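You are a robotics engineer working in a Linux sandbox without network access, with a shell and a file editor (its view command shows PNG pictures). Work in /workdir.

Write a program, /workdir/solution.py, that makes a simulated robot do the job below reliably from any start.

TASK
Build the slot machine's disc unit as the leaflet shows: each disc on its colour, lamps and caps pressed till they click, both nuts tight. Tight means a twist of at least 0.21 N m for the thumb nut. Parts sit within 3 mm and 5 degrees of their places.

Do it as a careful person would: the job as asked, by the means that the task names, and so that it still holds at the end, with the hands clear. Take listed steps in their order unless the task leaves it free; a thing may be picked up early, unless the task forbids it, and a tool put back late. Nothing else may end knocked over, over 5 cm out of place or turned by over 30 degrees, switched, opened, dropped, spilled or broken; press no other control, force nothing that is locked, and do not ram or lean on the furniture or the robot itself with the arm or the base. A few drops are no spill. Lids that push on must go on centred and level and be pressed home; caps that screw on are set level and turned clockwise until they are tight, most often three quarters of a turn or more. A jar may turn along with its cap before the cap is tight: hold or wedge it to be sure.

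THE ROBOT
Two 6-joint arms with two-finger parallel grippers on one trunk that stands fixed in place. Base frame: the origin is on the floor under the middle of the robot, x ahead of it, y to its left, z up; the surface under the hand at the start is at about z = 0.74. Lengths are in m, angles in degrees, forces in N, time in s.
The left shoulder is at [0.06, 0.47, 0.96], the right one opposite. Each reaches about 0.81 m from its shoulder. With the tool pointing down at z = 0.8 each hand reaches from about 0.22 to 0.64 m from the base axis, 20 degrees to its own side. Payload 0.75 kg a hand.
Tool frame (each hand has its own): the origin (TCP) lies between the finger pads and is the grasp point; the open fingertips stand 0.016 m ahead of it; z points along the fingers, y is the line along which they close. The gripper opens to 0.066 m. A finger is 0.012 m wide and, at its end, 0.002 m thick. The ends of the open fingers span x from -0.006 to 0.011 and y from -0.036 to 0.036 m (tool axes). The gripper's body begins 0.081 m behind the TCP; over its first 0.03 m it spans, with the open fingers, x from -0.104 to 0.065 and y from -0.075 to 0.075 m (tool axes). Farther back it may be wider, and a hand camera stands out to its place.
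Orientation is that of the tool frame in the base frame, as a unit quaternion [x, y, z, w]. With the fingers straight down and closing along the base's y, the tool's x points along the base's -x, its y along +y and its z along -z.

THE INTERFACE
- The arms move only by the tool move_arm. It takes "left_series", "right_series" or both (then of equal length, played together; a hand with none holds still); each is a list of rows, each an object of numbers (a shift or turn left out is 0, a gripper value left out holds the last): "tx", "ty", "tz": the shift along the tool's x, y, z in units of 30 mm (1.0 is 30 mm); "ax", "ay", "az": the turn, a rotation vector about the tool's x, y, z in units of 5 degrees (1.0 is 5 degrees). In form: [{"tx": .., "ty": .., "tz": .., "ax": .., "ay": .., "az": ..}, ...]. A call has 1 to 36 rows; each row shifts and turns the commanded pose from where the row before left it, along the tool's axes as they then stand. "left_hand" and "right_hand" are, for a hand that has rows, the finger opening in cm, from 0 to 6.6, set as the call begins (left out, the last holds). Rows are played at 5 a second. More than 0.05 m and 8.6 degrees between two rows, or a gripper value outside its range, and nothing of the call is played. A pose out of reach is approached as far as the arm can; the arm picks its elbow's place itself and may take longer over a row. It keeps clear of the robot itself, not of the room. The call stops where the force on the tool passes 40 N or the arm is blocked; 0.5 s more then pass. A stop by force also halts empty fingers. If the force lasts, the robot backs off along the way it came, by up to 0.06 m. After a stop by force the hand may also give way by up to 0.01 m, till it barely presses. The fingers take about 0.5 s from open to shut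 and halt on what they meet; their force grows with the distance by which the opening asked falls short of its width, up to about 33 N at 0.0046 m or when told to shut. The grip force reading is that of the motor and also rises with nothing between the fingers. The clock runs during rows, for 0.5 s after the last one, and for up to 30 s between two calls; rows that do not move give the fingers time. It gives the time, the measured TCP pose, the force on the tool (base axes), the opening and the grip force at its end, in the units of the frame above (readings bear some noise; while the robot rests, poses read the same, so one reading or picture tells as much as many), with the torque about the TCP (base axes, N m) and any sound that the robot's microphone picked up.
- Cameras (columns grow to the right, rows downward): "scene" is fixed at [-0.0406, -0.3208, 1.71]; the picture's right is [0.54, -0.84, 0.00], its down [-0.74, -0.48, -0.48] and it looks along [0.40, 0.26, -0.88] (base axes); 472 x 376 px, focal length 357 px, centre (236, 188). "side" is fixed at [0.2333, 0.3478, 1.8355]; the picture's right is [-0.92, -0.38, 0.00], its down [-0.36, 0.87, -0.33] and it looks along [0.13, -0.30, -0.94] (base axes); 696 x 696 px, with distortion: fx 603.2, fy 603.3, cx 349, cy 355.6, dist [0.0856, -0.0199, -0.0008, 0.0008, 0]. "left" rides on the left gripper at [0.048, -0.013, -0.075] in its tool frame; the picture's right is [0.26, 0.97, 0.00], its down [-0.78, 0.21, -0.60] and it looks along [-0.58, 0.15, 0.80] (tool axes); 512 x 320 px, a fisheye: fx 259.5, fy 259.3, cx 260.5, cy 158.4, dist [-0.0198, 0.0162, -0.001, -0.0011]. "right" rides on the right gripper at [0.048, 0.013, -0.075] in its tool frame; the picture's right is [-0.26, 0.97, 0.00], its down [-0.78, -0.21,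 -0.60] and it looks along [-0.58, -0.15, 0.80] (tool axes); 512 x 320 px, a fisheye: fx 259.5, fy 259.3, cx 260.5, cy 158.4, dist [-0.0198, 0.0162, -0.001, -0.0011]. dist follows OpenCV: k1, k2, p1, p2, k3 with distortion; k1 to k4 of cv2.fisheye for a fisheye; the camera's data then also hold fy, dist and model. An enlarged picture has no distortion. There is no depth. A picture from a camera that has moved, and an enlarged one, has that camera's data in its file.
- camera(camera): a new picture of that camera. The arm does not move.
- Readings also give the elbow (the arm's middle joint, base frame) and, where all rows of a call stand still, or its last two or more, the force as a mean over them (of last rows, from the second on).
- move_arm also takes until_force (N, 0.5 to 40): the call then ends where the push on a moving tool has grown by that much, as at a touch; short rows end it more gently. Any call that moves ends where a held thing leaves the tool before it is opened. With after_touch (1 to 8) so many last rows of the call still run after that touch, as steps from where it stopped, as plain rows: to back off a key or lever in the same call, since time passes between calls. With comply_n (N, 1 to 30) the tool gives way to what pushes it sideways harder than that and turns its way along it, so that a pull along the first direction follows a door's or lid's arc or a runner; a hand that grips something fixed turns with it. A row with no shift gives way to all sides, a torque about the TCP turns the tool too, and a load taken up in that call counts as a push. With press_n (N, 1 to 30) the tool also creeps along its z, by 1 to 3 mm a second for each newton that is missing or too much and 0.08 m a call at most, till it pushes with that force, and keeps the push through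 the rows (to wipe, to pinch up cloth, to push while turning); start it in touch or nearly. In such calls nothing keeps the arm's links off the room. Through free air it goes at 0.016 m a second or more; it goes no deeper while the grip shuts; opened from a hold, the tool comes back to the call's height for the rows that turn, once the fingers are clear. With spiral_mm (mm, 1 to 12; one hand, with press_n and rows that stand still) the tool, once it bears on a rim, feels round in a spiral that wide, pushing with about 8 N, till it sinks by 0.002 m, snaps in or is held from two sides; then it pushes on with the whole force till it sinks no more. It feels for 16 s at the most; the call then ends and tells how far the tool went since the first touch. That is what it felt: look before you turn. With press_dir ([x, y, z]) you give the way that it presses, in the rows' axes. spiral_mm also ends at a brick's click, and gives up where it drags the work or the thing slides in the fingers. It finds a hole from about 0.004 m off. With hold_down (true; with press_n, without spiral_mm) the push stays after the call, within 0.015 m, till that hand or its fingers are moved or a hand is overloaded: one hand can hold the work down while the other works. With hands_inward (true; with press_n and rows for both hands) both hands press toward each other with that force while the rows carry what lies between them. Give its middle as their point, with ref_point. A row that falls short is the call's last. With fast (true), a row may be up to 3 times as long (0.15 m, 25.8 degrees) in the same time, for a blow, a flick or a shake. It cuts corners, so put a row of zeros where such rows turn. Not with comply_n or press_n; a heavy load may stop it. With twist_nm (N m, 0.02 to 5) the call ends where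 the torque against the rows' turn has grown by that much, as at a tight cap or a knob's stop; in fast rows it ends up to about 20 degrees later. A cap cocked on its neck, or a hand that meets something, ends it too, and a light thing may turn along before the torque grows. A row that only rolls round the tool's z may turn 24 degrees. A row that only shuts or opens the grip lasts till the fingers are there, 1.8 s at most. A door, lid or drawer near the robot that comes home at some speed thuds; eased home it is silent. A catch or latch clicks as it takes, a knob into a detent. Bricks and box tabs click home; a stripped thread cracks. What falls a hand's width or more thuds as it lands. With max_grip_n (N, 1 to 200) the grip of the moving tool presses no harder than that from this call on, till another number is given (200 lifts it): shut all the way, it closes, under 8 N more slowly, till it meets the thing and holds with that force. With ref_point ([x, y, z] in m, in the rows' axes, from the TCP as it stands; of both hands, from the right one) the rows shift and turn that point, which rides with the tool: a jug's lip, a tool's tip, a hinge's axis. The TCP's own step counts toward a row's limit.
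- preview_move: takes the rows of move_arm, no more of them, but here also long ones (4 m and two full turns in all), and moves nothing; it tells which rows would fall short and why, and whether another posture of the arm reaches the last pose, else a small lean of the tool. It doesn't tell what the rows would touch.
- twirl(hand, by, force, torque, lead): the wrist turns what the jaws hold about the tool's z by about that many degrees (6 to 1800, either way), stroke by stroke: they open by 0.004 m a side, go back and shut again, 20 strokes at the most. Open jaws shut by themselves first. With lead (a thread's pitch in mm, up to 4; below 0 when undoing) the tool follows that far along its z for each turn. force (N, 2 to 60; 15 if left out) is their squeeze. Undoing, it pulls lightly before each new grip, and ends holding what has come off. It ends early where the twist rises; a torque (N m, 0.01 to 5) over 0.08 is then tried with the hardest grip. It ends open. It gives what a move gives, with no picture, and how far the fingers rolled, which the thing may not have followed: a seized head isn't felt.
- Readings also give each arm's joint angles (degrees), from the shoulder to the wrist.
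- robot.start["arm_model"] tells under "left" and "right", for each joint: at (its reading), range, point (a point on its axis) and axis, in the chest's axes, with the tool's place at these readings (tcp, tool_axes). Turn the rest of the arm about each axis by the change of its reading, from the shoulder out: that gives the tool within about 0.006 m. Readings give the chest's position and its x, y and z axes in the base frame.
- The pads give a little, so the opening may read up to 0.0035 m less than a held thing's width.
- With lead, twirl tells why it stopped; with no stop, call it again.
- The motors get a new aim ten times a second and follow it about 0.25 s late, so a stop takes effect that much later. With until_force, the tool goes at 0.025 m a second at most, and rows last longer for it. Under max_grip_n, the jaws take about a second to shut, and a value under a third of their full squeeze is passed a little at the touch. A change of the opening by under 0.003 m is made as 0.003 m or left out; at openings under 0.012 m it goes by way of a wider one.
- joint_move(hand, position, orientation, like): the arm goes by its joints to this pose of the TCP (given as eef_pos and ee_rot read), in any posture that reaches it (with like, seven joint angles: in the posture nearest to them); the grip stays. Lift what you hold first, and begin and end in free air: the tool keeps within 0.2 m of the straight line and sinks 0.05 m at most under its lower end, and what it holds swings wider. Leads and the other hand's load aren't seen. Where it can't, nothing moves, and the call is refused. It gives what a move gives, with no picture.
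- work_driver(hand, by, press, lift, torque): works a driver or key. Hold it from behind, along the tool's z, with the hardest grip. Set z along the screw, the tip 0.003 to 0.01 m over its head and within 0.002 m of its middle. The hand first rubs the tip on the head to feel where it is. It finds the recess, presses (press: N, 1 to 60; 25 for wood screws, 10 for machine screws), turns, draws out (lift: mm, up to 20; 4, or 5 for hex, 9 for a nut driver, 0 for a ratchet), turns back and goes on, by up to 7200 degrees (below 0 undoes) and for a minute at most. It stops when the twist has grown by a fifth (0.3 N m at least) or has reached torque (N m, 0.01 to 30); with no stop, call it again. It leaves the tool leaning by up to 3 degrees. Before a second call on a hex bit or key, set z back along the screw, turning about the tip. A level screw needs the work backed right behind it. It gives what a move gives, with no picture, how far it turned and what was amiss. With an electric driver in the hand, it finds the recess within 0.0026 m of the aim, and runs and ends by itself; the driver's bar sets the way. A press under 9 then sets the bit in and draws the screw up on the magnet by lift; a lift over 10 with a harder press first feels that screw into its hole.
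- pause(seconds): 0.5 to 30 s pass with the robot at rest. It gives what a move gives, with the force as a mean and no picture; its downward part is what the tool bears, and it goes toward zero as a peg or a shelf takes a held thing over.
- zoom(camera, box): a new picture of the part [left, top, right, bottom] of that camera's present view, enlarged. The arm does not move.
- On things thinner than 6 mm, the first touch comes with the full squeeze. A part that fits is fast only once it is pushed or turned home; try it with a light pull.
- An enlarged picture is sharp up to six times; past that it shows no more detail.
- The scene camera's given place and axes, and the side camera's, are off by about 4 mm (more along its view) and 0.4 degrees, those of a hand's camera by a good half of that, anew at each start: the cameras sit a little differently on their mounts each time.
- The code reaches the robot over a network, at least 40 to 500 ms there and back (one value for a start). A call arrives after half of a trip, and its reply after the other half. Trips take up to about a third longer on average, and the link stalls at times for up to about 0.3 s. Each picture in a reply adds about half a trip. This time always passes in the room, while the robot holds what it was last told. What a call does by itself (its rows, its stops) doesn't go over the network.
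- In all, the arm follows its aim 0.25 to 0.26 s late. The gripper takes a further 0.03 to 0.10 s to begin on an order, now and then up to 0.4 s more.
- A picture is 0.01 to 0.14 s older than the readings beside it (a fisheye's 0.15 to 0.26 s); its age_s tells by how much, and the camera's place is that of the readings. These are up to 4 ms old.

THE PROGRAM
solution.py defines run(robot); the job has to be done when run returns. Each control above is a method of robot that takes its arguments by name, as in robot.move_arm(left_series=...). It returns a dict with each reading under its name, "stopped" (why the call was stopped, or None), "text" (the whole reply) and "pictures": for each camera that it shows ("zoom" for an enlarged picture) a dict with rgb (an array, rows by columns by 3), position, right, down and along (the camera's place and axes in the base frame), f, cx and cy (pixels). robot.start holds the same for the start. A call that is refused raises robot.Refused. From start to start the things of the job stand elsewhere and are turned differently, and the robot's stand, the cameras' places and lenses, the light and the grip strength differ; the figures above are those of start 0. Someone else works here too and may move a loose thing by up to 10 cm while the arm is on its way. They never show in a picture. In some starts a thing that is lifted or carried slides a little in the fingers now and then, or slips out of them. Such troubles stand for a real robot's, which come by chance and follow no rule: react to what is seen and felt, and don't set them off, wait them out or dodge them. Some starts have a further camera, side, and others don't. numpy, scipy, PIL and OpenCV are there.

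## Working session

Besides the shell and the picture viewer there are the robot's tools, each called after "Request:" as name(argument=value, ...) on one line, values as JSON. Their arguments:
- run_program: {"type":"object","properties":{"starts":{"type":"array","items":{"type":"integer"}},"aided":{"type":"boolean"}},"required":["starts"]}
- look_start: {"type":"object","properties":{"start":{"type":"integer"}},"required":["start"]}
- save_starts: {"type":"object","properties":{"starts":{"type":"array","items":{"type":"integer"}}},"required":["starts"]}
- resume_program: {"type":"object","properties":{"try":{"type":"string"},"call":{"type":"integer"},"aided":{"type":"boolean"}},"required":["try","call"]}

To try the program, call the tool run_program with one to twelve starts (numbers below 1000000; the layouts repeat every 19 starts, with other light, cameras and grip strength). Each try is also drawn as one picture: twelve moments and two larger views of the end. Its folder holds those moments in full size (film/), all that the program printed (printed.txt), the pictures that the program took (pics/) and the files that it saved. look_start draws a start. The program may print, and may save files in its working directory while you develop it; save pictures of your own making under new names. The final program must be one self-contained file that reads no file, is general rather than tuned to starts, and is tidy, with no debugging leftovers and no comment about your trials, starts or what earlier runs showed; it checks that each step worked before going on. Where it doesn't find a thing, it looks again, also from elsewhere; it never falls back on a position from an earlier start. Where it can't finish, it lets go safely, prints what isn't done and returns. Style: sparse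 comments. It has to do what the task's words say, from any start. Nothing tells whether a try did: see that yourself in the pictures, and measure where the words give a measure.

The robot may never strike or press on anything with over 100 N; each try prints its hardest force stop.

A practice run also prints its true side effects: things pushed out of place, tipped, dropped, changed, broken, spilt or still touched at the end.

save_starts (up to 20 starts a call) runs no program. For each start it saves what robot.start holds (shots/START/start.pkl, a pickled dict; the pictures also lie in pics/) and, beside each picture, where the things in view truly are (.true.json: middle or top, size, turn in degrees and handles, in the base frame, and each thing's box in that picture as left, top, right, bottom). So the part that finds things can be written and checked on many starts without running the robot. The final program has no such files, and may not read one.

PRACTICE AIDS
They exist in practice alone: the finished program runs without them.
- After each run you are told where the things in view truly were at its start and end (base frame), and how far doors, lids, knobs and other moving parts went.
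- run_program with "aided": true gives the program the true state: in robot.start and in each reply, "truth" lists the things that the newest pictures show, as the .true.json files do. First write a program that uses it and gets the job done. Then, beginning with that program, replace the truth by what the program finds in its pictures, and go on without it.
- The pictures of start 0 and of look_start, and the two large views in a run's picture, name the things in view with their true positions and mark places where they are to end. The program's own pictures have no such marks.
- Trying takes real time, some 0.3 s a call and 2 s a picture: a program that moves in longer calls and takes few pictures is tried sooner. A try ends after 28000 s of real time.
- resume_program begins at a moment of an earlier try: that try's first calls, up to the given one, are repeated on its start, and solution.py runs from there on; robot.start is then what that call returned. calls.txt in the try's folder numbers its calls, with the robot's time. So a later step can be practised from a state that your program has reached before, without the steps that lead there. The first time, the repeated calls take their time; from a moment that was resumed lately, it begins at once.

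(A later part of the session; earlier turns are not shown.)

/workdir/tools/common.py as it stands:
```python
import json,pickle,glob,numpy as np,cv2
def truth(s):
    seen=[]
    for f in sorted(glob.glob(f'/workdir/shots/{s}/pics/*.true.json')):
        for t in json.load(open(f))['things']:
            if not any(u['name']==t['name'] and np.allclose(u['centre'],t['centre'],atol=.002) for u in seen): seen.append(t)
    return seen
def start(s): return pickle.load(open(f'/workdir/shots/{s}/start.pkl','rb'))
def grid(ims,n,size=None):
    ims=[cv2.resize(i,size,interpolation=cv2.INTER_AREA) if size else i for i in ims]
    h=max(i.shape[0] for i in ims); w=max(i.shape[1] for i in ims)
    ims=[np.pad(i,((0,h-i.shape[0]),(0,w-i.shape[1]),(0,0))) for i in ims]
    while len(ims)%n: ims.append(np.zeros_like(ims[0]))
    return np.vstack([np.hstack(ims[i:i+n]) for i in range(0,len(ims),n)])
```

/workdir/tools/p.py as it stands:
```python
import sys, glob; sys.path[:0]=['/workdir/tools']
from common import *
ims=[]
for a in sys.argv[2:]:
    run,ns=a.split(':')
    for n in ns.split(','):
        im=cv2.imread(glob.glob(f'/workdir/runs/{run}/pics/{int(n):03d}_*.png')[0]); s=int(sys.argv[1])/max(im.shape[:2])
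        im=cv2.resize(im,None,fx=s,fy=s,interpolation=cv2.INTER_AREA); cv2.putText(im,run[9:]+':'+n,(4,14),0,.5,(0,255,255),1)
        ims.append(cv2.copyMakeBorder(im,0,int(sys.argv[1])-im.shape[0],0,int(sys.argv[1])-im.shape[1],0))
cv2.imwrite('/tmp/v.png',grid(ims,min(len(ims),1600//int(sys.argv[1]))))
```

View /tmp/v.png

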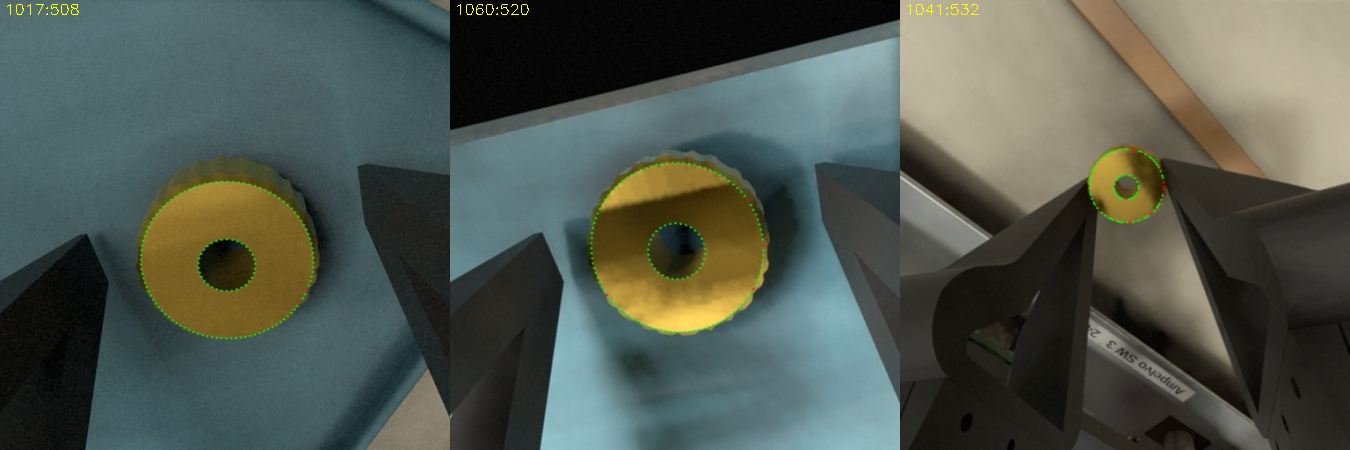

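Request:
run_program(starts=[1024,1025,1026,1027,1028,1029,1030,1031,1032,1033,1034,1035])

```text
start 1024: the program ran to its end; ended at 1303 s after 838 calls; force stops 0; side effects: none; picture: runs/041_start1024/film.png
truly, at the start (base frame, m): disc chassis middle [0.424, 0.022, 0.781], turned -100.0 degrees; fruit disc middle [0.37, 0.465, 0.755], turned 151.0 degrees; fruit disc middle [0.34, 0.318, 0.755], turned 108.0 degrees; fruit disc middle [0.529, 0.387, 0.755], turned 113.0 degrees; window bar middle [0.243, 0.04, 0.757], turned -90.0 degrees; spacer middle [0.349, -0.272, 0.758], turned -102.0 degrees; spacer middle [0.327, -0.374, 0.758], turned -102.0 degrees; lamp middle [0.447, -0.293, 0.753], turned -102.0 degrees; hub cap middle [0.398, -0.283, 0.752], turned -102.0 degrees; lamp middle [0.436, -0.344, 0.753], turned -102.0 degrees; hub cap middle [0.387, -0.333, 0.752], turned -102.0 degrees; lamp middle [0.425, -0.395, 0.753], turned -102.0 degrees; hub cap middle [0.376, -0.384, 0.752], turned -102.0 degrees; thumb nut middle [0.3, -0.262, 0.751], turned -102.0 degrees; thumb nut middle [0.278, -0.363, 0.751], turned -102.0 degrees; parts tray middle [0.363, -0.328, 0.746], turned -102.0 degrees
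truly, at the end (base frame, m): disc chassis middle [0.422, 0.022, 0.781], turned -99.0 degrees; fruit disc middle [0.442, 0.13, 0.798], turned 115.0 degrees; fruit disc middle [0.425, 0.022, 0.798], turned 142.0 degrees; fruit disc middle [0.408, -0.087, 0.798], turned 104.0 degrees; window bar middle [0.391, 0.028, 0.804], turned -99.0 degrees; spacer middle [0.421, 0.209, 0.787], turned -35.0 degrees; spacer middle [0.362, -0.156, 0.787], turned -89.0 degrees; lamp middle [0.391, 0.027, 0.783], turned -39.0 degrees; hub cap middle [0.425, 0.022, 0.822], turned -17.0 degrees; lamp middle [0.374, -0.082, 0.783], turned -83.0 degrees; hub cap middle [0.442, 0.13, 0.822], turned -38.0 degrees; lamp middle [0.409, 0.136, 0.783], turned -97.0 degrees; hub cap middle [0.408, -0.087, 0.822], turned -68.0 degrees; thumb nut middle [0.421, 0.21, 0.814], turned -27.0 degrees; thumb nut middle [0.362, -0.156, 0.814], turned -63.0 degrees; parts tray middle [0.363, -0.328, 0.746], turned -102.0 degrees
Trouble: the green disc has slipped
Nut tightened with 0.36 N m.
Nut tightened with 0.33 N m.
The disc unit is built.

start 1025: the program ran to its end; ended at 1228 s after 870 calls; force stops 0; side effects: none; picture: runs/041_start1025/film.png
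truly, at the start (base frame, m): disc chassis middle [0.522, 0.049, 0.781], turned -108.0 degrees; fruit disc middle [0.494, 0.525, 0.755], turned -17.0 degrees; fruit disc middle [0.411, 0.373, 0.755], turned -71.0 degrees; fruit disc middle [0.578, 0.372, 0.755], turned -79.0 degrees; window bar middle [0.352, 0.076, 0.757], turned -100.0 degrees; spacer middle [0.344, -0.223, 0.758], turned -96.0 degrees; spacer middle [0.332, -0.327, 0.758], turned -96.0 degrees; lamp middle [0.443, -0.234, 0.753], turned -96.0 degrees; hub cap middle [0.393, -0.229, 0.752], turned -96.0 degrees; lamp middle [0.437, -0.286, 0.753], turned -96.0 degrees; hub cap middle [0.388, -0.281, 0.752], turned -96.0 degrees; lamp middle [0.432, -0.338, 0.753], turned -96.0 degrees; hub cap middle [0.382, -0.332, 0.752], turned -96.0 degrees; thumb nut middle [0.294, -0.218, 0.751], turned -96.0 degrees; thumb nut middle [0.283, -0.321, 0.751], turned -96.0 degrees; wooden rest middle [0.352, 0.076, 0.747], turned -100.0 degrees
truly, at the end (base frame, m): disc chassis middle [0.523, 0.049, 0.781], turned -108.0 degrees; fruit disc middle [0.56, 0.152, 0.798], turned -12.0 degrees; fruit disc middle [0.525, 0.048, 0.798], turned -157.0 degrees; fruit disc middle [0.491, -0.057, 0.798], turned -73.0 degrees; window bar middle [0.493, 0.059, 0.804], turned -108.0 degrees; spacer middle [0.551, 0.234, 0.787], turned -45.0 degrees; spacer middle [0.435, -0.117, 0.787], turned -94.0 degrees; lamp middle [0.493, 0.059, 0.783], turned -32.0 degrees; hub cap middle [0.56, 0.152, 0.822], turned -46.0 degrees; lamp middle [0.528, 0.163, 0.783], turned -37.0 degrees; hub cap middle [0.491, -0.057, 0.822], turned -23.0 degrees; lamp middle [0.459, -0.046, 0.783], turned -39.0 degrees; hub cap middle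 [0.525, 0.048, 0.822], turned -117.0 degrees; thumb nut middle [0.551, 0.234, 0.814], turned -98.0 degrees; thumb nut middle [0.435, -0.117, 0.814], turned -64.0 degrees; parts tray middle [0.363, -0.278, 0.746], turned -96.0 degrees
Nut tightened with 0.40 N m.
Nut tightened with 0.35 N m.
The disc unit is built.

start 1026: the program ran to its end; ended at 1270 s after 962 calls; force stops 0; side effects: none; picture: runs/041_start1026/film.png
truly, at the start (base frame, m): disc chassis middle [0.503, -0.001, 0.781], turned 83.0 degrees; fruit disc middle [0.73, 0.376, 0.755], turned 157.0 degrees; fruit disc middle [0.429, 0.376, 0.755], turned 133.0 degrees; fruit disc middle [0.568, 0.274, 0.755], turned 166.0 degrees; window bar middle [0.34, 0.092, 0.757], turned -107.0 degrees; spacer middle [0.324, -0.281, 0.758], turned -114.0 degrees; spacer middle [0.282, -0.376, 0.758], turned -114.0 degrees; lamp middle [0.416, -0.322, 0.753], turned -114.0 degrees; hub cap middle [0.37, -0.301, 0.752], turned -114.0 degrees; lamp middle [0.395, -0.369, 0.753], turned -114.0 degrees; hub cap middle [0.349, -0.349, 0.752], turned -114.0 degrees; lamp middle [0.374, -0.417, 0.753], turned -114.0 degrees; hub cap middle [0.328, -0.397, 0.752], turned -114.0 degrees; thumb nut middle [0.279, -0.261, 0.751], turned -114.0 degrees; thumb nut middle [0.237, -0.356, 0.751], turned -114.0 degrees; wooden rest middle [0.34, 0.092, 0.747], turned -107.0 degrees
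truly, at the end (base frame, m): disc chassis middle [0.502, -0.001, 0.781], turned 84.0 degrees; fruit disc middle [0.486, -0.109, 0.798], turned 81.0 degrees; fruit disc middle [0.499, 0.0, 0.798], turned 159.0 degrees; fruit disc middle [0.512, 0.109, 0.798], turned 153.0 degrees; window bar middle [0.533, -0.005, 0.804], turned -96.0 degrees; spacer middle [0.512, -0.189, 0.787], turned -118.0 degrees; spacer middle [0.553, 0.18, 0.787], turned -53.0 degrees; lamp middle [0.52, -0.113, 0.783], turned -97.0 degrees; hub cap middle [0.486, -0.11, 0.822], turned -103.0 degrees; lamp middle [0.545, 0.105, 0.783], turned -12.0 degrees; hub cap middle [0.499, 0.0, 0.822], turned -28.0 degrees; lamp middle [0.533, -0.004, 0.783], turned 2.0 degrees; hub cap middle [0.511, 0.109, 0.822], turned -42.0 degrees; thumb nut middle [0.512, -0.188, 0.814], turned -101.0 degrees; thumb nut middle [0.553, 0.18, 0.814], turned -145.0 degrees; parts tray middle [0.326, -0.339, 0.746], turned -114.0 degrees
Nut tightened with 0.35 N m.
Nut tightened with 0.33 N m.
The disc unit is built.

start 1027: the program ran to its end; ended at 1452 s after 1021 calls; force stops 0; side effects: none; picture: runs/041_start1027/film.png
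truly, at the start (base frame, m): disc chassis middle [0.459, 0.101, 0.781], turned -85.0 degrees; fruit disc middle [0.387, 0.534, 0.755], turned -45.0 degrees; fruit disc middle [0.452, 0.385, 0.755], turned -171.0 degrees; fruit disc middle [0.669, 0.403, 0.755], turned 39.0 degrees; window bar middle [0.295, 0.173, 0.757], turned -77.0 degrees; spacer middle [0.515, -0.178, 0.758], turned -95.0 degrees; spacer middle [0.506, -0.281, 0.758], turned -95.0 degrees; lamp middle [0.614, -0.186, 0.753], turned -95.0 degrees; hub cap middle [0.564, -0.182, 0.752], turned -95.0 degrees; lamp middle [0.61, -0.237, 0.753], turned -95.0 degrees; hub cap middle [0.56, -0.234, 0.752], turned -95.0 degrees; lamp middle [0.606, -0.289, 0.753], turned -95.0 degrees; hub cap middle [0.556, -0.285, 0.752], turned -95.0 degrees; thumb nut middle [0.465, -0.174, 0.751], turned -95.0 degrees; thumb nut middle [0.456, -0.278, 0.751], turned -95.0 degrees; wooden rest middle [0.295, 0.173, 0.747], turned -77.0 degrees
truly, at the end (base frame, m): disc chassis middle [0.456, 0.101, 0.781], turned -84.0 degrees; fruit disc middle [0.449, 0.211, 0.798], turned -89.0 degrees; fruit disc middle [0.459, 0.101, 0.798], turned 159.0 degrees; fruit disc middle [0.47, -0.008, 0.798], turned -118.0 degrees; window bar middle [0.426, 0.098, 0.804], turned -84.0 degrees; spacer middle [0.443, -0.087, 0.787], turned -96.0 degrees; spacer middle [0.408, 0.282, 0.787], turned -19.0 degrees; lamp middle [0.415, 0.207, 0.783], turned -17.0 degrees; hub cap middle [0.47, -0.008, 0.822], turned -62.0 degrees; lamp middle [0.436, -0.012, 0.783], turned -65.0 degrees; hub cap middle [0.459, 0.101, 0.822], turned -15.0 degrees; lamp middle [0.425, 0.098, 0.783], turned -114.0 degrees; hub cap middle [0.448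, 0.211, 0.822], turned -27.0 degrees; thumb nut middle [0.407, 0.282, 0.814], turned -17.0 degrees; thumb nut middle [0.443, -0.086, 0.814], turned -52.0 degrees; wooden rest middle [0.295, 0.173, 0.747], turned -77.0 degrees
Trouble: the lamp is not where it was
Trouble: the blue disc has slipped
Trouble: the blue disc has slipped
Trouble: the blue disc has slipped
Trouble: the blue disc has slipped
Nut tightened with 0.33 N m.
Nut tightened with 0.37 N m.
The disc unit is built.

start 1028: the program ran to its end; ended at 1215 s after 890 calls; force stops 0; side effects: none; picture: runs/041_start1028/film.png
truly, at the start (base frame, m): disc chassis middle [0.461, 0.061, 0.781], turned -97.0 degrees; fruit disc middle [0.323, 0.527, 0.755], turned 84.0 degrees; fruit disc middle [0.286, 0.358, 0.755], turned -8.0 degrees; fruit disc middle [0.533, 0.414, 0.755], turned 68.0 degrees; window bar middle [0.257, 0.019, 0.757], turned -75.0 degrees; spacer middle [0.476, -0.301, 0.758], turned -53.0 degrees; spacer middle [0.538, -0.384, 0.758], turned -53.0 degrees; lamp middle [0.556, -0.241, 0.753], turned -53.0 degrees; hub cap middle [0.516, -0.271, 0.752], turned -53.0 degrees; lamp middle [0.587, -0.283, 0.753], turned -53.0 degrees; hub cap middle [0.547, -0.313, 0.752], turned -53.0 degrees; lamp middle [0.618, -0.324, 0.753], turned -53.0 degrees; hub cap middle [0.578, -0.354, 0.752], turned -53.0 degrees; thumb nut middle [0.436, -0.331, 0.751], turned -53.0 degrees; thumb nut middle [0.498, -0.414, 0.751], turned -53.0 degrees; wooden rest middle [0.257, 0.019, 0.747], turned -75.0 degrees
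truly, at the end (base frame, m): disc chassis middle [0.459, 0.061, 0.781], turned -97.0 degrees; fruit disc middle [0.477, 0.17, 0.798], turned 36.0 degrees; fruit disc middle [0.463, 0.061, 0.798], turned -102.0 degrees; fruit disc middle [0.449, -0.049, 0.798], turned -26.0 degrees; window bar middle [0.428, 0.065, 0.804], turned -97.0 degrees; spacer middle [0.452, 0.249, 0.787], turned 31.0 degrees; spacer middle [0.405, -0.119, 0.787], turned -33.0 degrees; lamp middle [0.442, 0.174, 0.783], turned 35.0 degrees; hub cap middle [0.476, 0.17, 0.822], turned 24.0 degrees; lamp middle [0.428, 0.065, 0.783], turned 31.0 degrees; hub cap middle [0.448, -0.048, 0.822], turned -23.0 degrees; lamp middle [0.415, -0.044, 0.783], turned -33.0 degrees; hub cap middle [0.462, 0.061, 0.822], turned 31.0 degrees; thumb nut middle [0.452, 0.249, 0.814], turned 43.0 degrees; thumb nut middle [0.405, -0.118, 0.814], turned 5.0 degrees; parts tray middle [0.527, -0.328, 0.746], turned -53.0 degrees
Trouble: the lamp is not where it was
Nut tightened with 0.35 N m.
Nut tightened with 0.34 N m.
The disc unit is built.

start 1029: the program ran to its end; ended at 1171 s after 868 calls; force stops 0; side effects: none; picture: runs/041_start1029/film.png
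truly, at the start (base frame, m): disc chassis middle [0.478, 0.107, 0.781], turned -110.0 degrees; fruit disc middle [0.564, 0.575, 0.755], turned -168.0 degrees; fruit disc middle [0.465, 0.412, 0.755], turned -60.0 degrees; fruit disc middle [0.708, 0.343, 0.755], turned -34.0 degrees; window bar middle [0.303, 0.116, 0.757], turned -101.0 degrees; spacer middle [0.312, -0.181, 0.758], turned -93.0 degrees; spacer middle [0.307, -0.285, 0.758], turned -93.0 degrees; lamp middle [0.412, -0.186, 0.753], turned -93.0 degrees; hub cap middle [0.362, -0.184, 0.752], turned -93.0 degrees; lamp middle [0.409, -0.238, 0.753], turned -93.0 degrees; hub cap middle [0.359, -0.235, 0.752], turned -93.0 degrees; lamp middle [0.407, -0.29, 0.753], turned -93.0 degrees; hub cap middle [0.357, -0.287, 0.752], turned -93.0 degrees; thumb nut middle [0.262, -0.179, 0.751], turned -93.0 degrees; thumb nut middle [0.257, -0.283, 0.751], turned -93.0 degrees; parts tray middle [0.334, -0.234, 0.746], turned -93.0 degrees
truly, at the end (base frame, m): disc chassis middle [0.476, 0.108, 0.781], turned -109.0 degrees; fruit disc middle [0.515, 0.211, 0.798], turned 151.0 degrees; fruit disc middle [0.479, 0.107, 0.798], turned -92.0 degrees; fruit disc middle [0.442, 0.003, 0.798], turned -103.0 degrees; window bar middle [0.447, 0.119, 0.804], turned -110.0 degrees; spacer middle [0.508, 0.293, 0.787], turned -103.0 degrees; spacer middle [0.385, -0.056, 0.787], turned -62.0 degrees; lamp middle [0.447, 0.118, 0.783], turned -118.0 degrees; hub cap middle [0.515, 0.211, 0.822], turned -36.0 degrees; lamp middle [0.41, 0.015, 0.783], turned -40.0 degrees; hub cap middle [0.442, 0.003, 0.822], turned -15.0 degrees; lamp middle [0.483, 0.222, 0.783], turned -19.0 degrees; hub cap middle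 [0.479, 0.107, 0.822], turned -115.0 degrees; thumb nut middle [0.508, 0.293, 0.814], turned -128.0 degrees; thumb nut middle [0.385, -0.056, 0.814], turned -75.0 degrees; parts tray middle [0.334, -0.234, 0.746], turned -93.0 degrees
Nut tightened with 0.36 N m.
Nut tightened with 0.33 N m.
The disc unit is built.

start 1030: the program ran to its end; ended at 1143 s after 793 calls; force stops 0; side effects: none; picture: runs/041_start1030/film.png
truly, at the start (base frame, m): disc chassis middle [0.495, -0.019, 0.781], turned -96.0 degrees; fruit disc middle [0.425, 0.4, 0.755], turned -100.0 degrees; fruit disc middle [0.373, 0.257, 0.755], turned -66.0 degrees; fruit disc middle [0.616, 0.385, 0.755], turned -153.0 degrees; window bar middle [0.3, -0.04, 0.757], turned -101.0 degrees; spacer middle [0.406, -0.341, 0.758], turned -107.0 degrees; spacer middle [0.375, -0.441, 0.758], turned -107.0 degrees; lamp middle [0.501, -0.371, 0.753], turned -107.0 degrees; hub cap middle [0.453, -0.356, 0.752], turned -107.0 degrees; lamp middle [0.486, -0.421, 0.753], turned -107.0 degrees; hub cap middle [0.438, -0.406, 0.752], turned -107.0 degrees; lamp middle [0.47, -0.471, 0.753], turned -107.0 degrees; hub cap middle [0.422, -0.456, 0.752], turned -107.0 degrees; thumb nut middle [0.358, -0.326, 0.751], turned -107.0 degrees; thumb nut middle [0.327, -0.426, 0.751], turned -107.0 degrees; wooden rest middle [0.3, -0.04, 0.747], turned -101.0 degrees
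truly, at the end (base frame, m): disc chassis middle [0.49, -0.018, 0.781], turned -95.0 degrees; fruit disc middle [0.503, 0.092, 0.798], turned -67.0 degrees; fruit disc middle [0.494, -0.018, 0.798], turned -20.0 degrees; fruit disc middle [0.484, -0.127, 0.798], turned 130.0 degrees; window bar middle [0.46, -0.015, 0.804], turned -95.0 degrees; spacer middle [0.475, 0.17, 0.787], turned -37.0 degrees; spacer middle [0.443, -0.199, 0.787], turned -76.0 degrees; lamp middle [0.469, 0.095, 0.783], turned -110.0 degrees; hub cap middle [0.493, -0.018, 0.822], turned -16.0 degrees; lamp middle [0.459, -0.015, 0.783], turned -5.0 degrees; hub cap middle [0.503, 0.092, 0.822], turned -96.0 degrees; lamp middle [0.45, -0.124, 0.783], turned -80.0 degrees; hub cap middle [0.484, -0.127, 0.822], turned -70.0 degrees; thumb nut middle [0.475, 0.169, 0.814], turned 3.0 degrees; thumb nut middle [0.443, -0.199, 0.814], turned -58.0 degrees; parts tray middle [0.414, -0.398, 0.746], turned -107.0 degrees
Nut tightened with 0.34 N m.
Nut tightened with 0.33 N m.
The disc unit is built.

start 1031: the program ran to its end; ended at 1214 s after 826 calls; force stops 0; side effects: none; picture: runs/041_start1031/film.png
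truly, at the start (base frame, m): disc chassis middle [0.414, 0.052, 0.781], turned -100.0 degrees; fruit disc middle [0.36, 0.477, 0.755], turned -115.0 degrees; fruit disc middle [0.459, 0.383, 0.755], turned -73.0 degrees; fruit disc middle [0.65, 0.367, 0.755], turned -138.0 degrees; window bar middle [0.258, 0.042, 0.757], turned -107.0 degrees; spacer middle [0.416, -0.246, 0.758], turned -89.0 degrees; spacer middle [0.418, -0.35, 0.758], turned -89.0 degrees; lamp middle [0.516, -0.244, 0.753], turned -89.0 degrees; hub cap middle [0.466, -0.245, 0.752], turned -89.0 degrees; lamp middle [0.517, -0.296, 0.753], turned -89.0 degrees; hub cap middle [0.467, -0.297, 0.752], turned -89.0 degrees; lamp middle [0.518, -0.348, 0.753], turned -89.0 degrees; hub cap middle [0.468, -0.349, 0.752], turned -89.0 degrees; thumb nut middle [0.366, -0.247, 0.751], turned -89.0 degrees; thumb nut middle [0.368, -0.351, 0.751], turned -89.0 degrees; parts tray middle [0.442, -0.298, 0.746], turned -89.0 degrees
truly, at the end (base frame, m): disc chassis middle [0.41, 0.052, 0.781], turned -98.0 degrees; fruit disc middle [0.429, 0.16, 0.798], turned -151.0 degrees; fruit disc middle [0.413, 0.051, 0.798], turned -110.0 degrees; fruit disc middle [0.397, -0.057, 0.798], turned -171.0 degrees; window bar middle [0.379, 0.057, 0.804], turned -99.0 degrees; spacer middle [0.352, -0.127, 0.787], turned -74.0 degrees; spacer middle [0.407, 0.239, 0.787], turned -10.0 degrees; lamp middle [0.379, 0.057, 0.783], turned -87.0 degrees; hub cap middle [0.413, 0.052, 0.822], turned -107.0 degrees; lamp middle [0.363, -0.052, 0.783], turned -71.0 degrees; hub cap middle [0.397, -0.057, 0.822], turned -60.0 degrees; lamp middle [0.396, 0.165, 0.783], turned 8.0 degrees; hub cap middle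 [0.429, 0.16, 0.822], turned -7.0 degrees; thumb nut middle [0.407, 0.24, 0.814], turned -35.0 degrees; thumb nut middle [0.352, -0.126, 0.814], turned -34.0 degrees; parts tray middle [0.442, -0.298, 0.746], turned -89.0 degrees
Nut tightened with 0.33 N m.
Nut tightened with 0.36 N m.
The disc unit is built.

start 1032: the program ran to its end; ended at 1332 s after 998 calls; force stops 0; side effects: none; picture: runs/041_start1032/film.png
truly, at the start (base frame, m): disc chassis middle [0.472, -0.058, 0.781], turned -83.0 degrees; fruit disc middle [0.248, 0.373, 0.755], turned -151.0 degrees; fruit disc middle [0.267, 0.222, 0.755], turned -55.0 degrees; fruit disc middle [0.545, 0.363, 0.755], turned -132.0 degrees; window bar middle [0.311, -0.106, 0.757], turned -77.0 degrees; spacer middle [0.5, -0.361, 0.758], turned -90.0 degrees; spacer middle [0.5, -0.465, 0.758], turned -90.0 degrees; lamp middle [0.6, -0.362, 0.753], turned -90.0 degrees; hub cap middle [0.55, -0.361, 0.752], turned -90.0 degrees; lamp middle [0.6, -0.414, 0.753], turned -90.0 degrees; hub cap middle [0.55, -0.413, 0.752], turned -90.0 degrees; lamp middle [0.6, -0.466, 0.753], turned -90.0 degrees; hub cap middle [0.55, -0.465, 0.752], turned -90.0 degrees; thumb nut middle [0.45, -0.361, 0.751], turned -90.0 degrees; thumb nut middle [0.45, -0.465, 0.751], turned -90.0 degrees; wooden rest middle [0.311, -0.106, 0.747], turned -77.0 degrees
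truly, at the end (base frame, m): disc chassis middle [0.471, -0.058, 0.781], turned -83.0 degrees; fruit disc middle [0.462, 0.052, 0.798], turned -65.0 degrees; fruit disc middle [0.474, -0.057, 0.798], turned -12.0 degrees; fruit disc middle [0.487, -0.166, 0.798], turned 146.0 degrees; window bar middle [0.44, -0.061, 0.804], turned -83.0 degrees; spacer middle [0.419, 0.122, 0.787], turned -17.0 degrees; spacer middle [0.461, -0.245, 0.787], turned -62.0 degrees; lamp middle [0.428, 0.048, 0.783], turned -75.0 degrees; hub cap middle [0.474, -0.057, 0.822], turned -43.0 degrees; lamp middle [0.453, -0.17, 0.783], turned -74.0 degrees; hub cap middle [0.462, 0.052, 0.822], turned 1.0 degrees; lamp middle [0.44, -0.061, 0.783], turned -44.0 degrees; hub cap middle [0.487, -0.167, 0.822], turned -55.0 degrees; thumb nut middle [0.419, 0.123, 0.814], turned -7.0 degrees; thumb nut middle [0.462, -0.245, 0.814], turned -38.0 degrees; parts tray middle [0.525, -0.413, 0.746], turned -90.0 degrees
Nut tightened with 0.30 N m.
Nut tightened with 0.39 N m.
The disc unit is built.

start 1033: the program ran to its end; ended at 1282 s after 889 calls; force stops 0; side effects: none; picture: runs/041_start1033/film.png
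truly, at the start (base frame, m): disc chassis middle [0.493, 0.049, 0.781], turned -98.0 degrees; fruit disc middle [0.541, 0.521, 0.755], turned 116.0 degrees; fruit disc middle [0.457, 0.363, 0.755], turned -58.0 degrees; fruit disc middle [0.668, 0.346, 0.755], turned -29.0 degrees; window bar middle [0.287, 0.039, 0.757], turned -101.0 degrees; spacer middle [0.389, -0.282, 0.758], turned -103.0 degrees; spacer middle [0.366, -0.384, 0.758], turned -103.0 degrees; lamp middle [0.486, -0.304, 0.753], turned -103.0 degrees; hub cap middle [0.438, -0.293, 0.752], turned -103.0 degrees; lamp middle [0.475, -0.355, 0.753], turned -103.0 degrees; hub cap middle [0.426, -0.344, 0.752], turned -103.0 degrees; lamp middle [0.464, -0.405, 0.753], turned -103.0 degrees; hub cap middle [0.415, -0.394, 0.752], turned -103.0 degrees; thumb nut middle [0.34, -0.271, 0.751], turned -103.0 degrees; thumb nut middle [0.317, -0.373, 0.751], turned -103.0 degrees; wooden rest middle [0.287, 0.039, 0.747], turned -101.0 degrees
truly, at the end (base frame, m): disc chassis middle [0.492, 0.049, 0.781], turned -98.0 degrees; fruit disc middle [0.509, 0.158, 0.798], turned 77.0 degrees; fruit disc middle [0.495, 0.049, 0.798], turned -23.0 degrees; fruit disc middle [0.48, -0.06, 0.798], turned -37.0 degrees; window bar middle [0.46, 0.053, 0.804], turned -98.0 degrees; spacer middle [0.485, 0.237, 0.787], turned -31.0 degrees; spacer middle [0.437, -0.13, 0.787], turned -86.0 degrees; lamp middle [0.476, 0.163, 0.783], turned -29.0 degrees; hub cap middle [0.48, -0.06, 0.822], turned -23.0 degrees; lamp middle [0.446, -0.056, 0.783], turned -80.0 degrees; hub cap middle [0.509, 0.158, 0.822], turned -25.0 degrees; lamp middle [0.461, 0.053, 0.783], turned 1.0 degrees; hub cap middle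 [0.495, 0.049, 0.822], turned -124.0 degrees; thumb nut middle [0.486, 0.237, 0.814], turned 49.0 degrees; thumb nut middle [0.436, -0.13, 0.814], turned -56.0 degrees; parts tray middle [0.402, -0.338, 0.746], turned -103.0 degrees
Trouble: the lamp is not where it was
Nut tightened with 0.34 N m.
Nut tightened with 0.32 N m.
The disc unit is built.

start 1034: the program ran to its end; ended at 1351 s after 1058 calls; force stops 0; side effects: none; picture: runs/041_start1034/film.png
truly, at the start (base frame, m): disc chassis middle [0.531, 0.072, 0.781], turned 73.0 degrees; fruit disc middle [0.515, 0.448, 0.755], turned -95.0 degrees; fruit disc middle [0.391, 0.338, 0.755], turned -78.0 degrees; fruit disc middle [0.661, 0.381, 0.755], turned 119.0 degrees; window bar middle [0.365, 0.049, 0.757], turned -100.0 degrees; spacer middle [0.372, -0.248, 0.758], turned -109.0 degrees; spacer middle [0.338, -0.347, 0.758], turned -109.0 degrees; lamp middle [0.467, -0.281, 0.753], turned -109.0 degrees; hub cap middle [0.42, -0.265, 0.752], turned -109.0 degrees; lamp middle [0.45, -0.33, 0.753], turned -109.0 degrees; hub cap middle [0.403, -0.314, 0.752], turned -109.0 degrees; lamp middle [0.433, -0.379, 0.753], turned -109.0 degrees; hub cap middle [0.386, -0.363, 0.752], turned -109.0 degrees; thumb nut middle [0.325, -0.232, 0.751], turned -109.0 degrees; thumb nut middle [0.291, -0.33, 0.751], turned -109.0 degrees; wooden rest middle [0.365, 0.049, 0.747], turned -100.0 degrees
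truly, at the end (base frame, m): disc chassis middle [0.527, 0.075, 0.781], turned 74.0 degrees; fruit disc middle [0.494, -0.031, 0.798], turned -94.0 degrees; fruit disc middle [0.524, 0.075, 0.798], turned -35.0 degrees; fruit disc middle [0.554, 0.181, 0.798], turned 98.0 degrees; window bar middle [0.556, 0.066, 0.804], turned -106.0 degrees; spacer middle [0.506, -0.112, 0.787], turned -118.0 degrees; spacer middle [0.606, 0.245, 0.787], turned -39.0 degrees; lamp middle [0.527, -0.04, 0.783], turned -90.0 degrees; hub cap middle [0.494, -0.031, 0.822], turned -32.0 degrees; lamp middle [0.556, 0.066, 0.783], turned -5.0 degrees; hub cap middle [0.553, 0.181, 0.822], turned -62.0 degrees; lamp middle [0.586, 0.172, 0.783], turned -22.0 degrees; hub cap middle [0.524, 0.075, 0.822], turned -119.0 degrees; thumb nut middle [0.506, -0.112, 0.814], turned -88.0 degrees; thumb nut middle [0.606, 0.244, 0.814], turned -164.0 degrees; parts tray middle [0.379, -0.306, 0.746], turned -109.0 degrees
Nut tightened with 0.33 N m.
Nut tightened with 0.39 N m.
The disc unit is built.

start 1035: the program ran to its end; ended at 1276 s after 869 calls; force stops 0; side effects: none; picture: runs/041_start1035/film.png
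truly, at the start (base frame, m): disc chassis middle [0.474, 0.023, 0.781], turned -98.0 degrees; fruit disc middle [0.3, 0.458, 0.755], turned 107.0 degrees; fruit disc middle [0.374, 0.312, 0.755], turned 93.0 degrees; fruit disc middle [0.615, 0.343, 0.755], turned -134.0 degrees; window bar middle [0.298, 0.037, 0.757], turned -96.0 degrees; spacer middle [0.441, -0.28, 0.758], turned -93.0 degrees; spacer middle [0.435, -0.384, 0.758], turned -93.0 degrees; lamp middle [0.541, -0.286, 0.753], turned -93.0 degrees; hub cap middle [0.491, -0.283, 0.752], turned -93.0 degrees; lamp middle [0.538, -0.338, 0.753], turned -93.0 degrees; hub cap middle [0.488, -0.335, 0.752], turned -93.0 degrees; lamp middle [0.535, -0.39, 0.753], turned -93.0 degrees; hub cap middle [0.485, -0.387, 0.752], turned -93.0 degrees; thumb nut middle [0.391, -0.278, 0.751], turned -93.0 degrees; thumb nut middle [0.385, -0.381, 0.751], turned -93.0 degrees; wooden rest middle [0.298, 0.037, 0.747], turned -96.0 degrees
truly, at the end (base frame, m): disc chassis middle [0.473, 0.023, 0.781], turned -98.0 degrees; fruit disc middle [0.491, 0.132, 0.798], turned 74.0 degrees; fruit disc middle [0.476, 0.023, 0.798], turned 126.0 degrees; fruit disc middle [0.461, -0.086, 0.798], turned -129.0 degrees; window bar middle [0.442, 0.028, 0.804], turned -98.0 degrees; spacer middle [0.418, -0.156, 0.787], turned -92.0 degrees; spacer middle [0.467, 0.21, 0.787], turned -10.0 degrees; lamp middle [0.442, 0.027, 0.783], turned -17.0 degrees; hub cap middle [0.461, -0.086, 0.822], turned -73.0 degrees; lamp middle [0.428, -0.082, 0.783], turned -77.0 degrees; hub cap middle [0.491, 0.132, 0.822], turned -22.0 degrees; lamp middle [0.457, 0.136, 0.783], turned -1.0 degrees; hub cap middle [0.476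, 0.023, 0.822], turned -114.0 degrees; thumb nut middle [0.467, 0.211, 0.814], turned 40.0 degrees; thumb nut middle [0.418, -0.156, 0.814], turned -99.0 degrees; parts tray middle [0.491, -0.305, 0.763], turned -118.0 degrees
Trouble: the green disc is not where it was
Nut tightened with 0.34 N m.
Trouble: the nut has slipped
Trouble: something is in the way of the right hand
Trouble: something is in the way of the right hand
Trouble: something is in the way of the right hand
Nut tightened with 0.33 N m.
The disc unit is built.
```

```bash
cd /workdir; ls runs/041_start1035/pics | grep png | awk -F_ '$1>640' | tr '\n' ' '; echo; ls runs/041_start1027/pics | grep png | awk -F_ '$1>190 && $1<380' | tr '\n' ' '; echo;  ls runs/041_start1024/pics | grep png | awk -F_ '$1>130 && $1<260' | tr '\n' ' '
```

```text
644_zoom.png 657_zoom.png 669_zoom.png 685_zoom.png 698_zoom.png 710_zoom.png 722_zoom.png 727_zoom.png 732_zoom.png 742_right.png 743_zoom.png 744_zoom.png 745_zoom.png 746_zoom.png 747_zoom.png 748_zoom.png 749_zoom.png 751_zoom.png 753_zoom.png 760_zoom.png 766_zoom.png 771_zoom.png 776_zoom.png 787_right.png 788_zoom.png 789_zoom.png 791_zoom.png 794_zoom.png 802_zoom.png 807_zoom.png 814_zoom.png 821_zoom.png 834_zoom.png 849_zoom.png 862_zoom.png 874_zoom.png 886_zoom.png 899_zoom.png 911_zoom.png 927_zoom.png 
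198_zoom.png 200_zoom.png 205_zoom.png 211_zoom.png 225_zoom.png 233_zoom.png 236_zoom.png 251_zoom.png 254_zoom.png 259_zoom.png 265_zoom.png 269_zoom.png 278_zoom.png 280_zoom.png 285_zoom.png 291_zoom.png 301_zoom.png 309_zoom.png 312_zoom.png 317_zoom.png 328_left.png 329_zoom.png 330_zoom.png 331_zoom.png 332_zoom.png 333_zoom.png 334_zoom.png 335_zoom.png 337_zoom.png 339_zoom.png 348_zoom.png 358_left.png 359_zoom.png 360_zoom.png 361_zoom.png 362_zoom.png 363_zoom.png 364_zoom.png 365_zoom.png 366_zoom.png 367_zoom.png 369_zoom.png 371_zoom.png 
131_zoom.png 136_zoom.png 144_zoom.png 146_zoom.png 152_zoom.png 158_zoom.png 162_zoom.png 171_zoom.png 174_zoom.png 180_zoom.png 186_zoom.png 193_zoom.png 207_zoom.png 211_zoom.png 220_zoom.png 222_zoom.png 231_zoom.png 242_left.png 243_zoom.png 244_zoom.png 247_zoom.png 249_zoom.png 254_zoom.png 
```

View /workdir/runs/041_start1035/film.png

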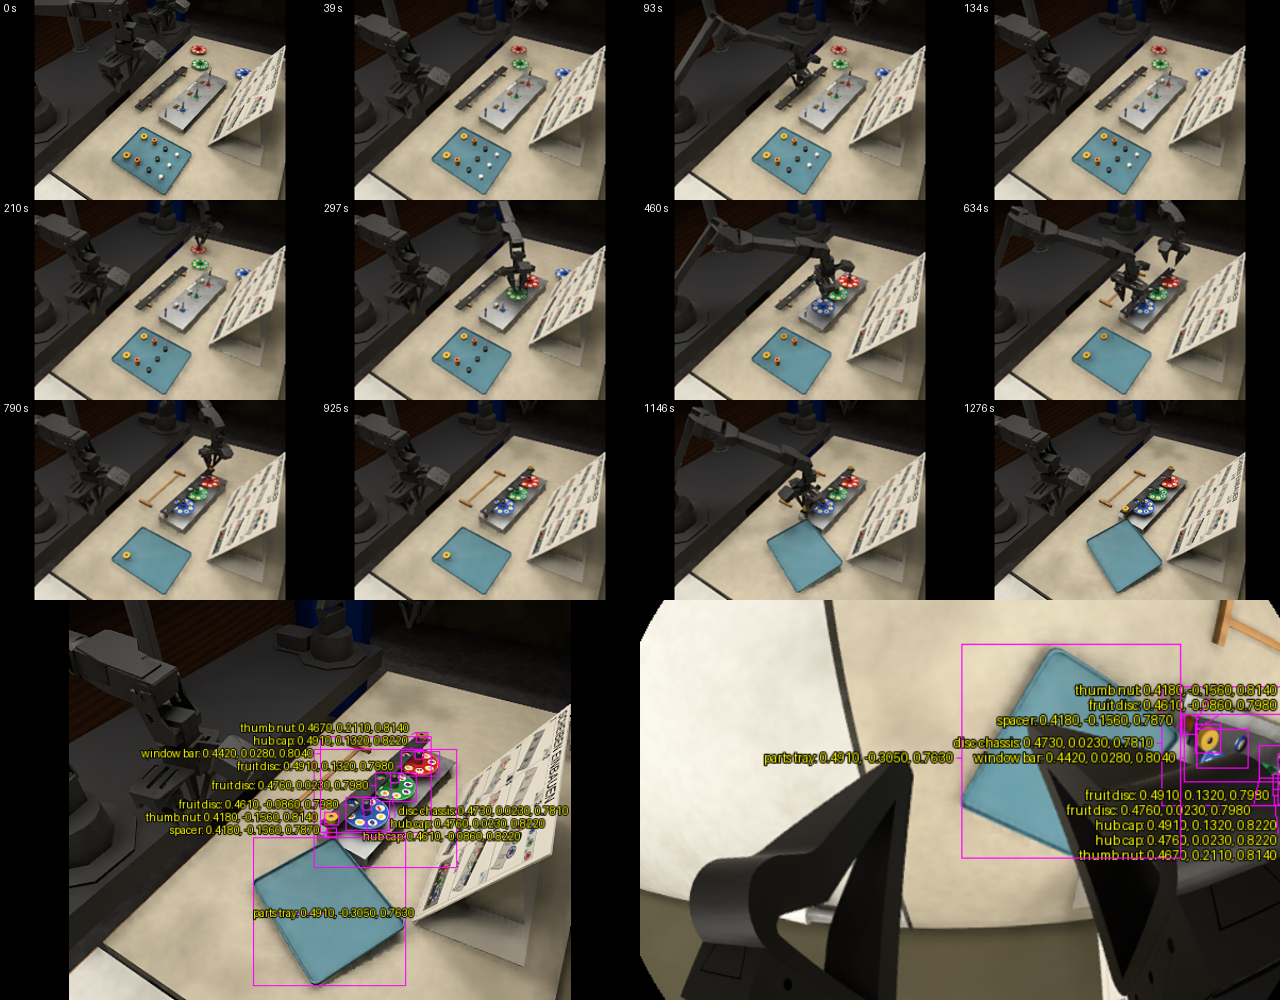

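```bash
cd /workdir && python3 tools/p.py 390 041_start1035:732,742,753,760,766,771,776,787,794,802,807,814; sed -n '730,815p' runs/041_start1035/calls.txt | awk '{printf "%s:%s ", $1, substr($4,1,1)}'; ls runs/041_start1035/pics | tail -2; wc -l runs/041_start1035/calls.txt
```

```text
730:m 731:c 732:z 733:z 734:m 735:z 736:m 737:z 738:j 739:j 740:j 741:j 742:j 743:j 744:j 745:z 746:m 747:m 748:m 749:m 750:z 751:j 752:j 753:j 754:j 755:j 756:j 757:z 758:j 759:j 760:m 761:m 762:j 763:m 764:z 765:j 766:j 767:j 768:j 769:j 770:m 771:m 772:m 773:m 774:j 775:m 776:z 777:j 778:j 779:j 780:j 781:j 782:j 783:j 784:j 785:m 786:m 787:m 788:m 789:j 790:m 791:z 792:j 793:j 794:j 795:j 796:j 797:m 798:m 799:m 800:m 801:j 802:m 803:z 804:j 805:j 806:j 807:j 808:j 809:m 810:m 811:m 812:m 813:j 814:m 815:z 927_zoom.json
927_zoom.png
869 runs/041_start1035/calls.txt
```

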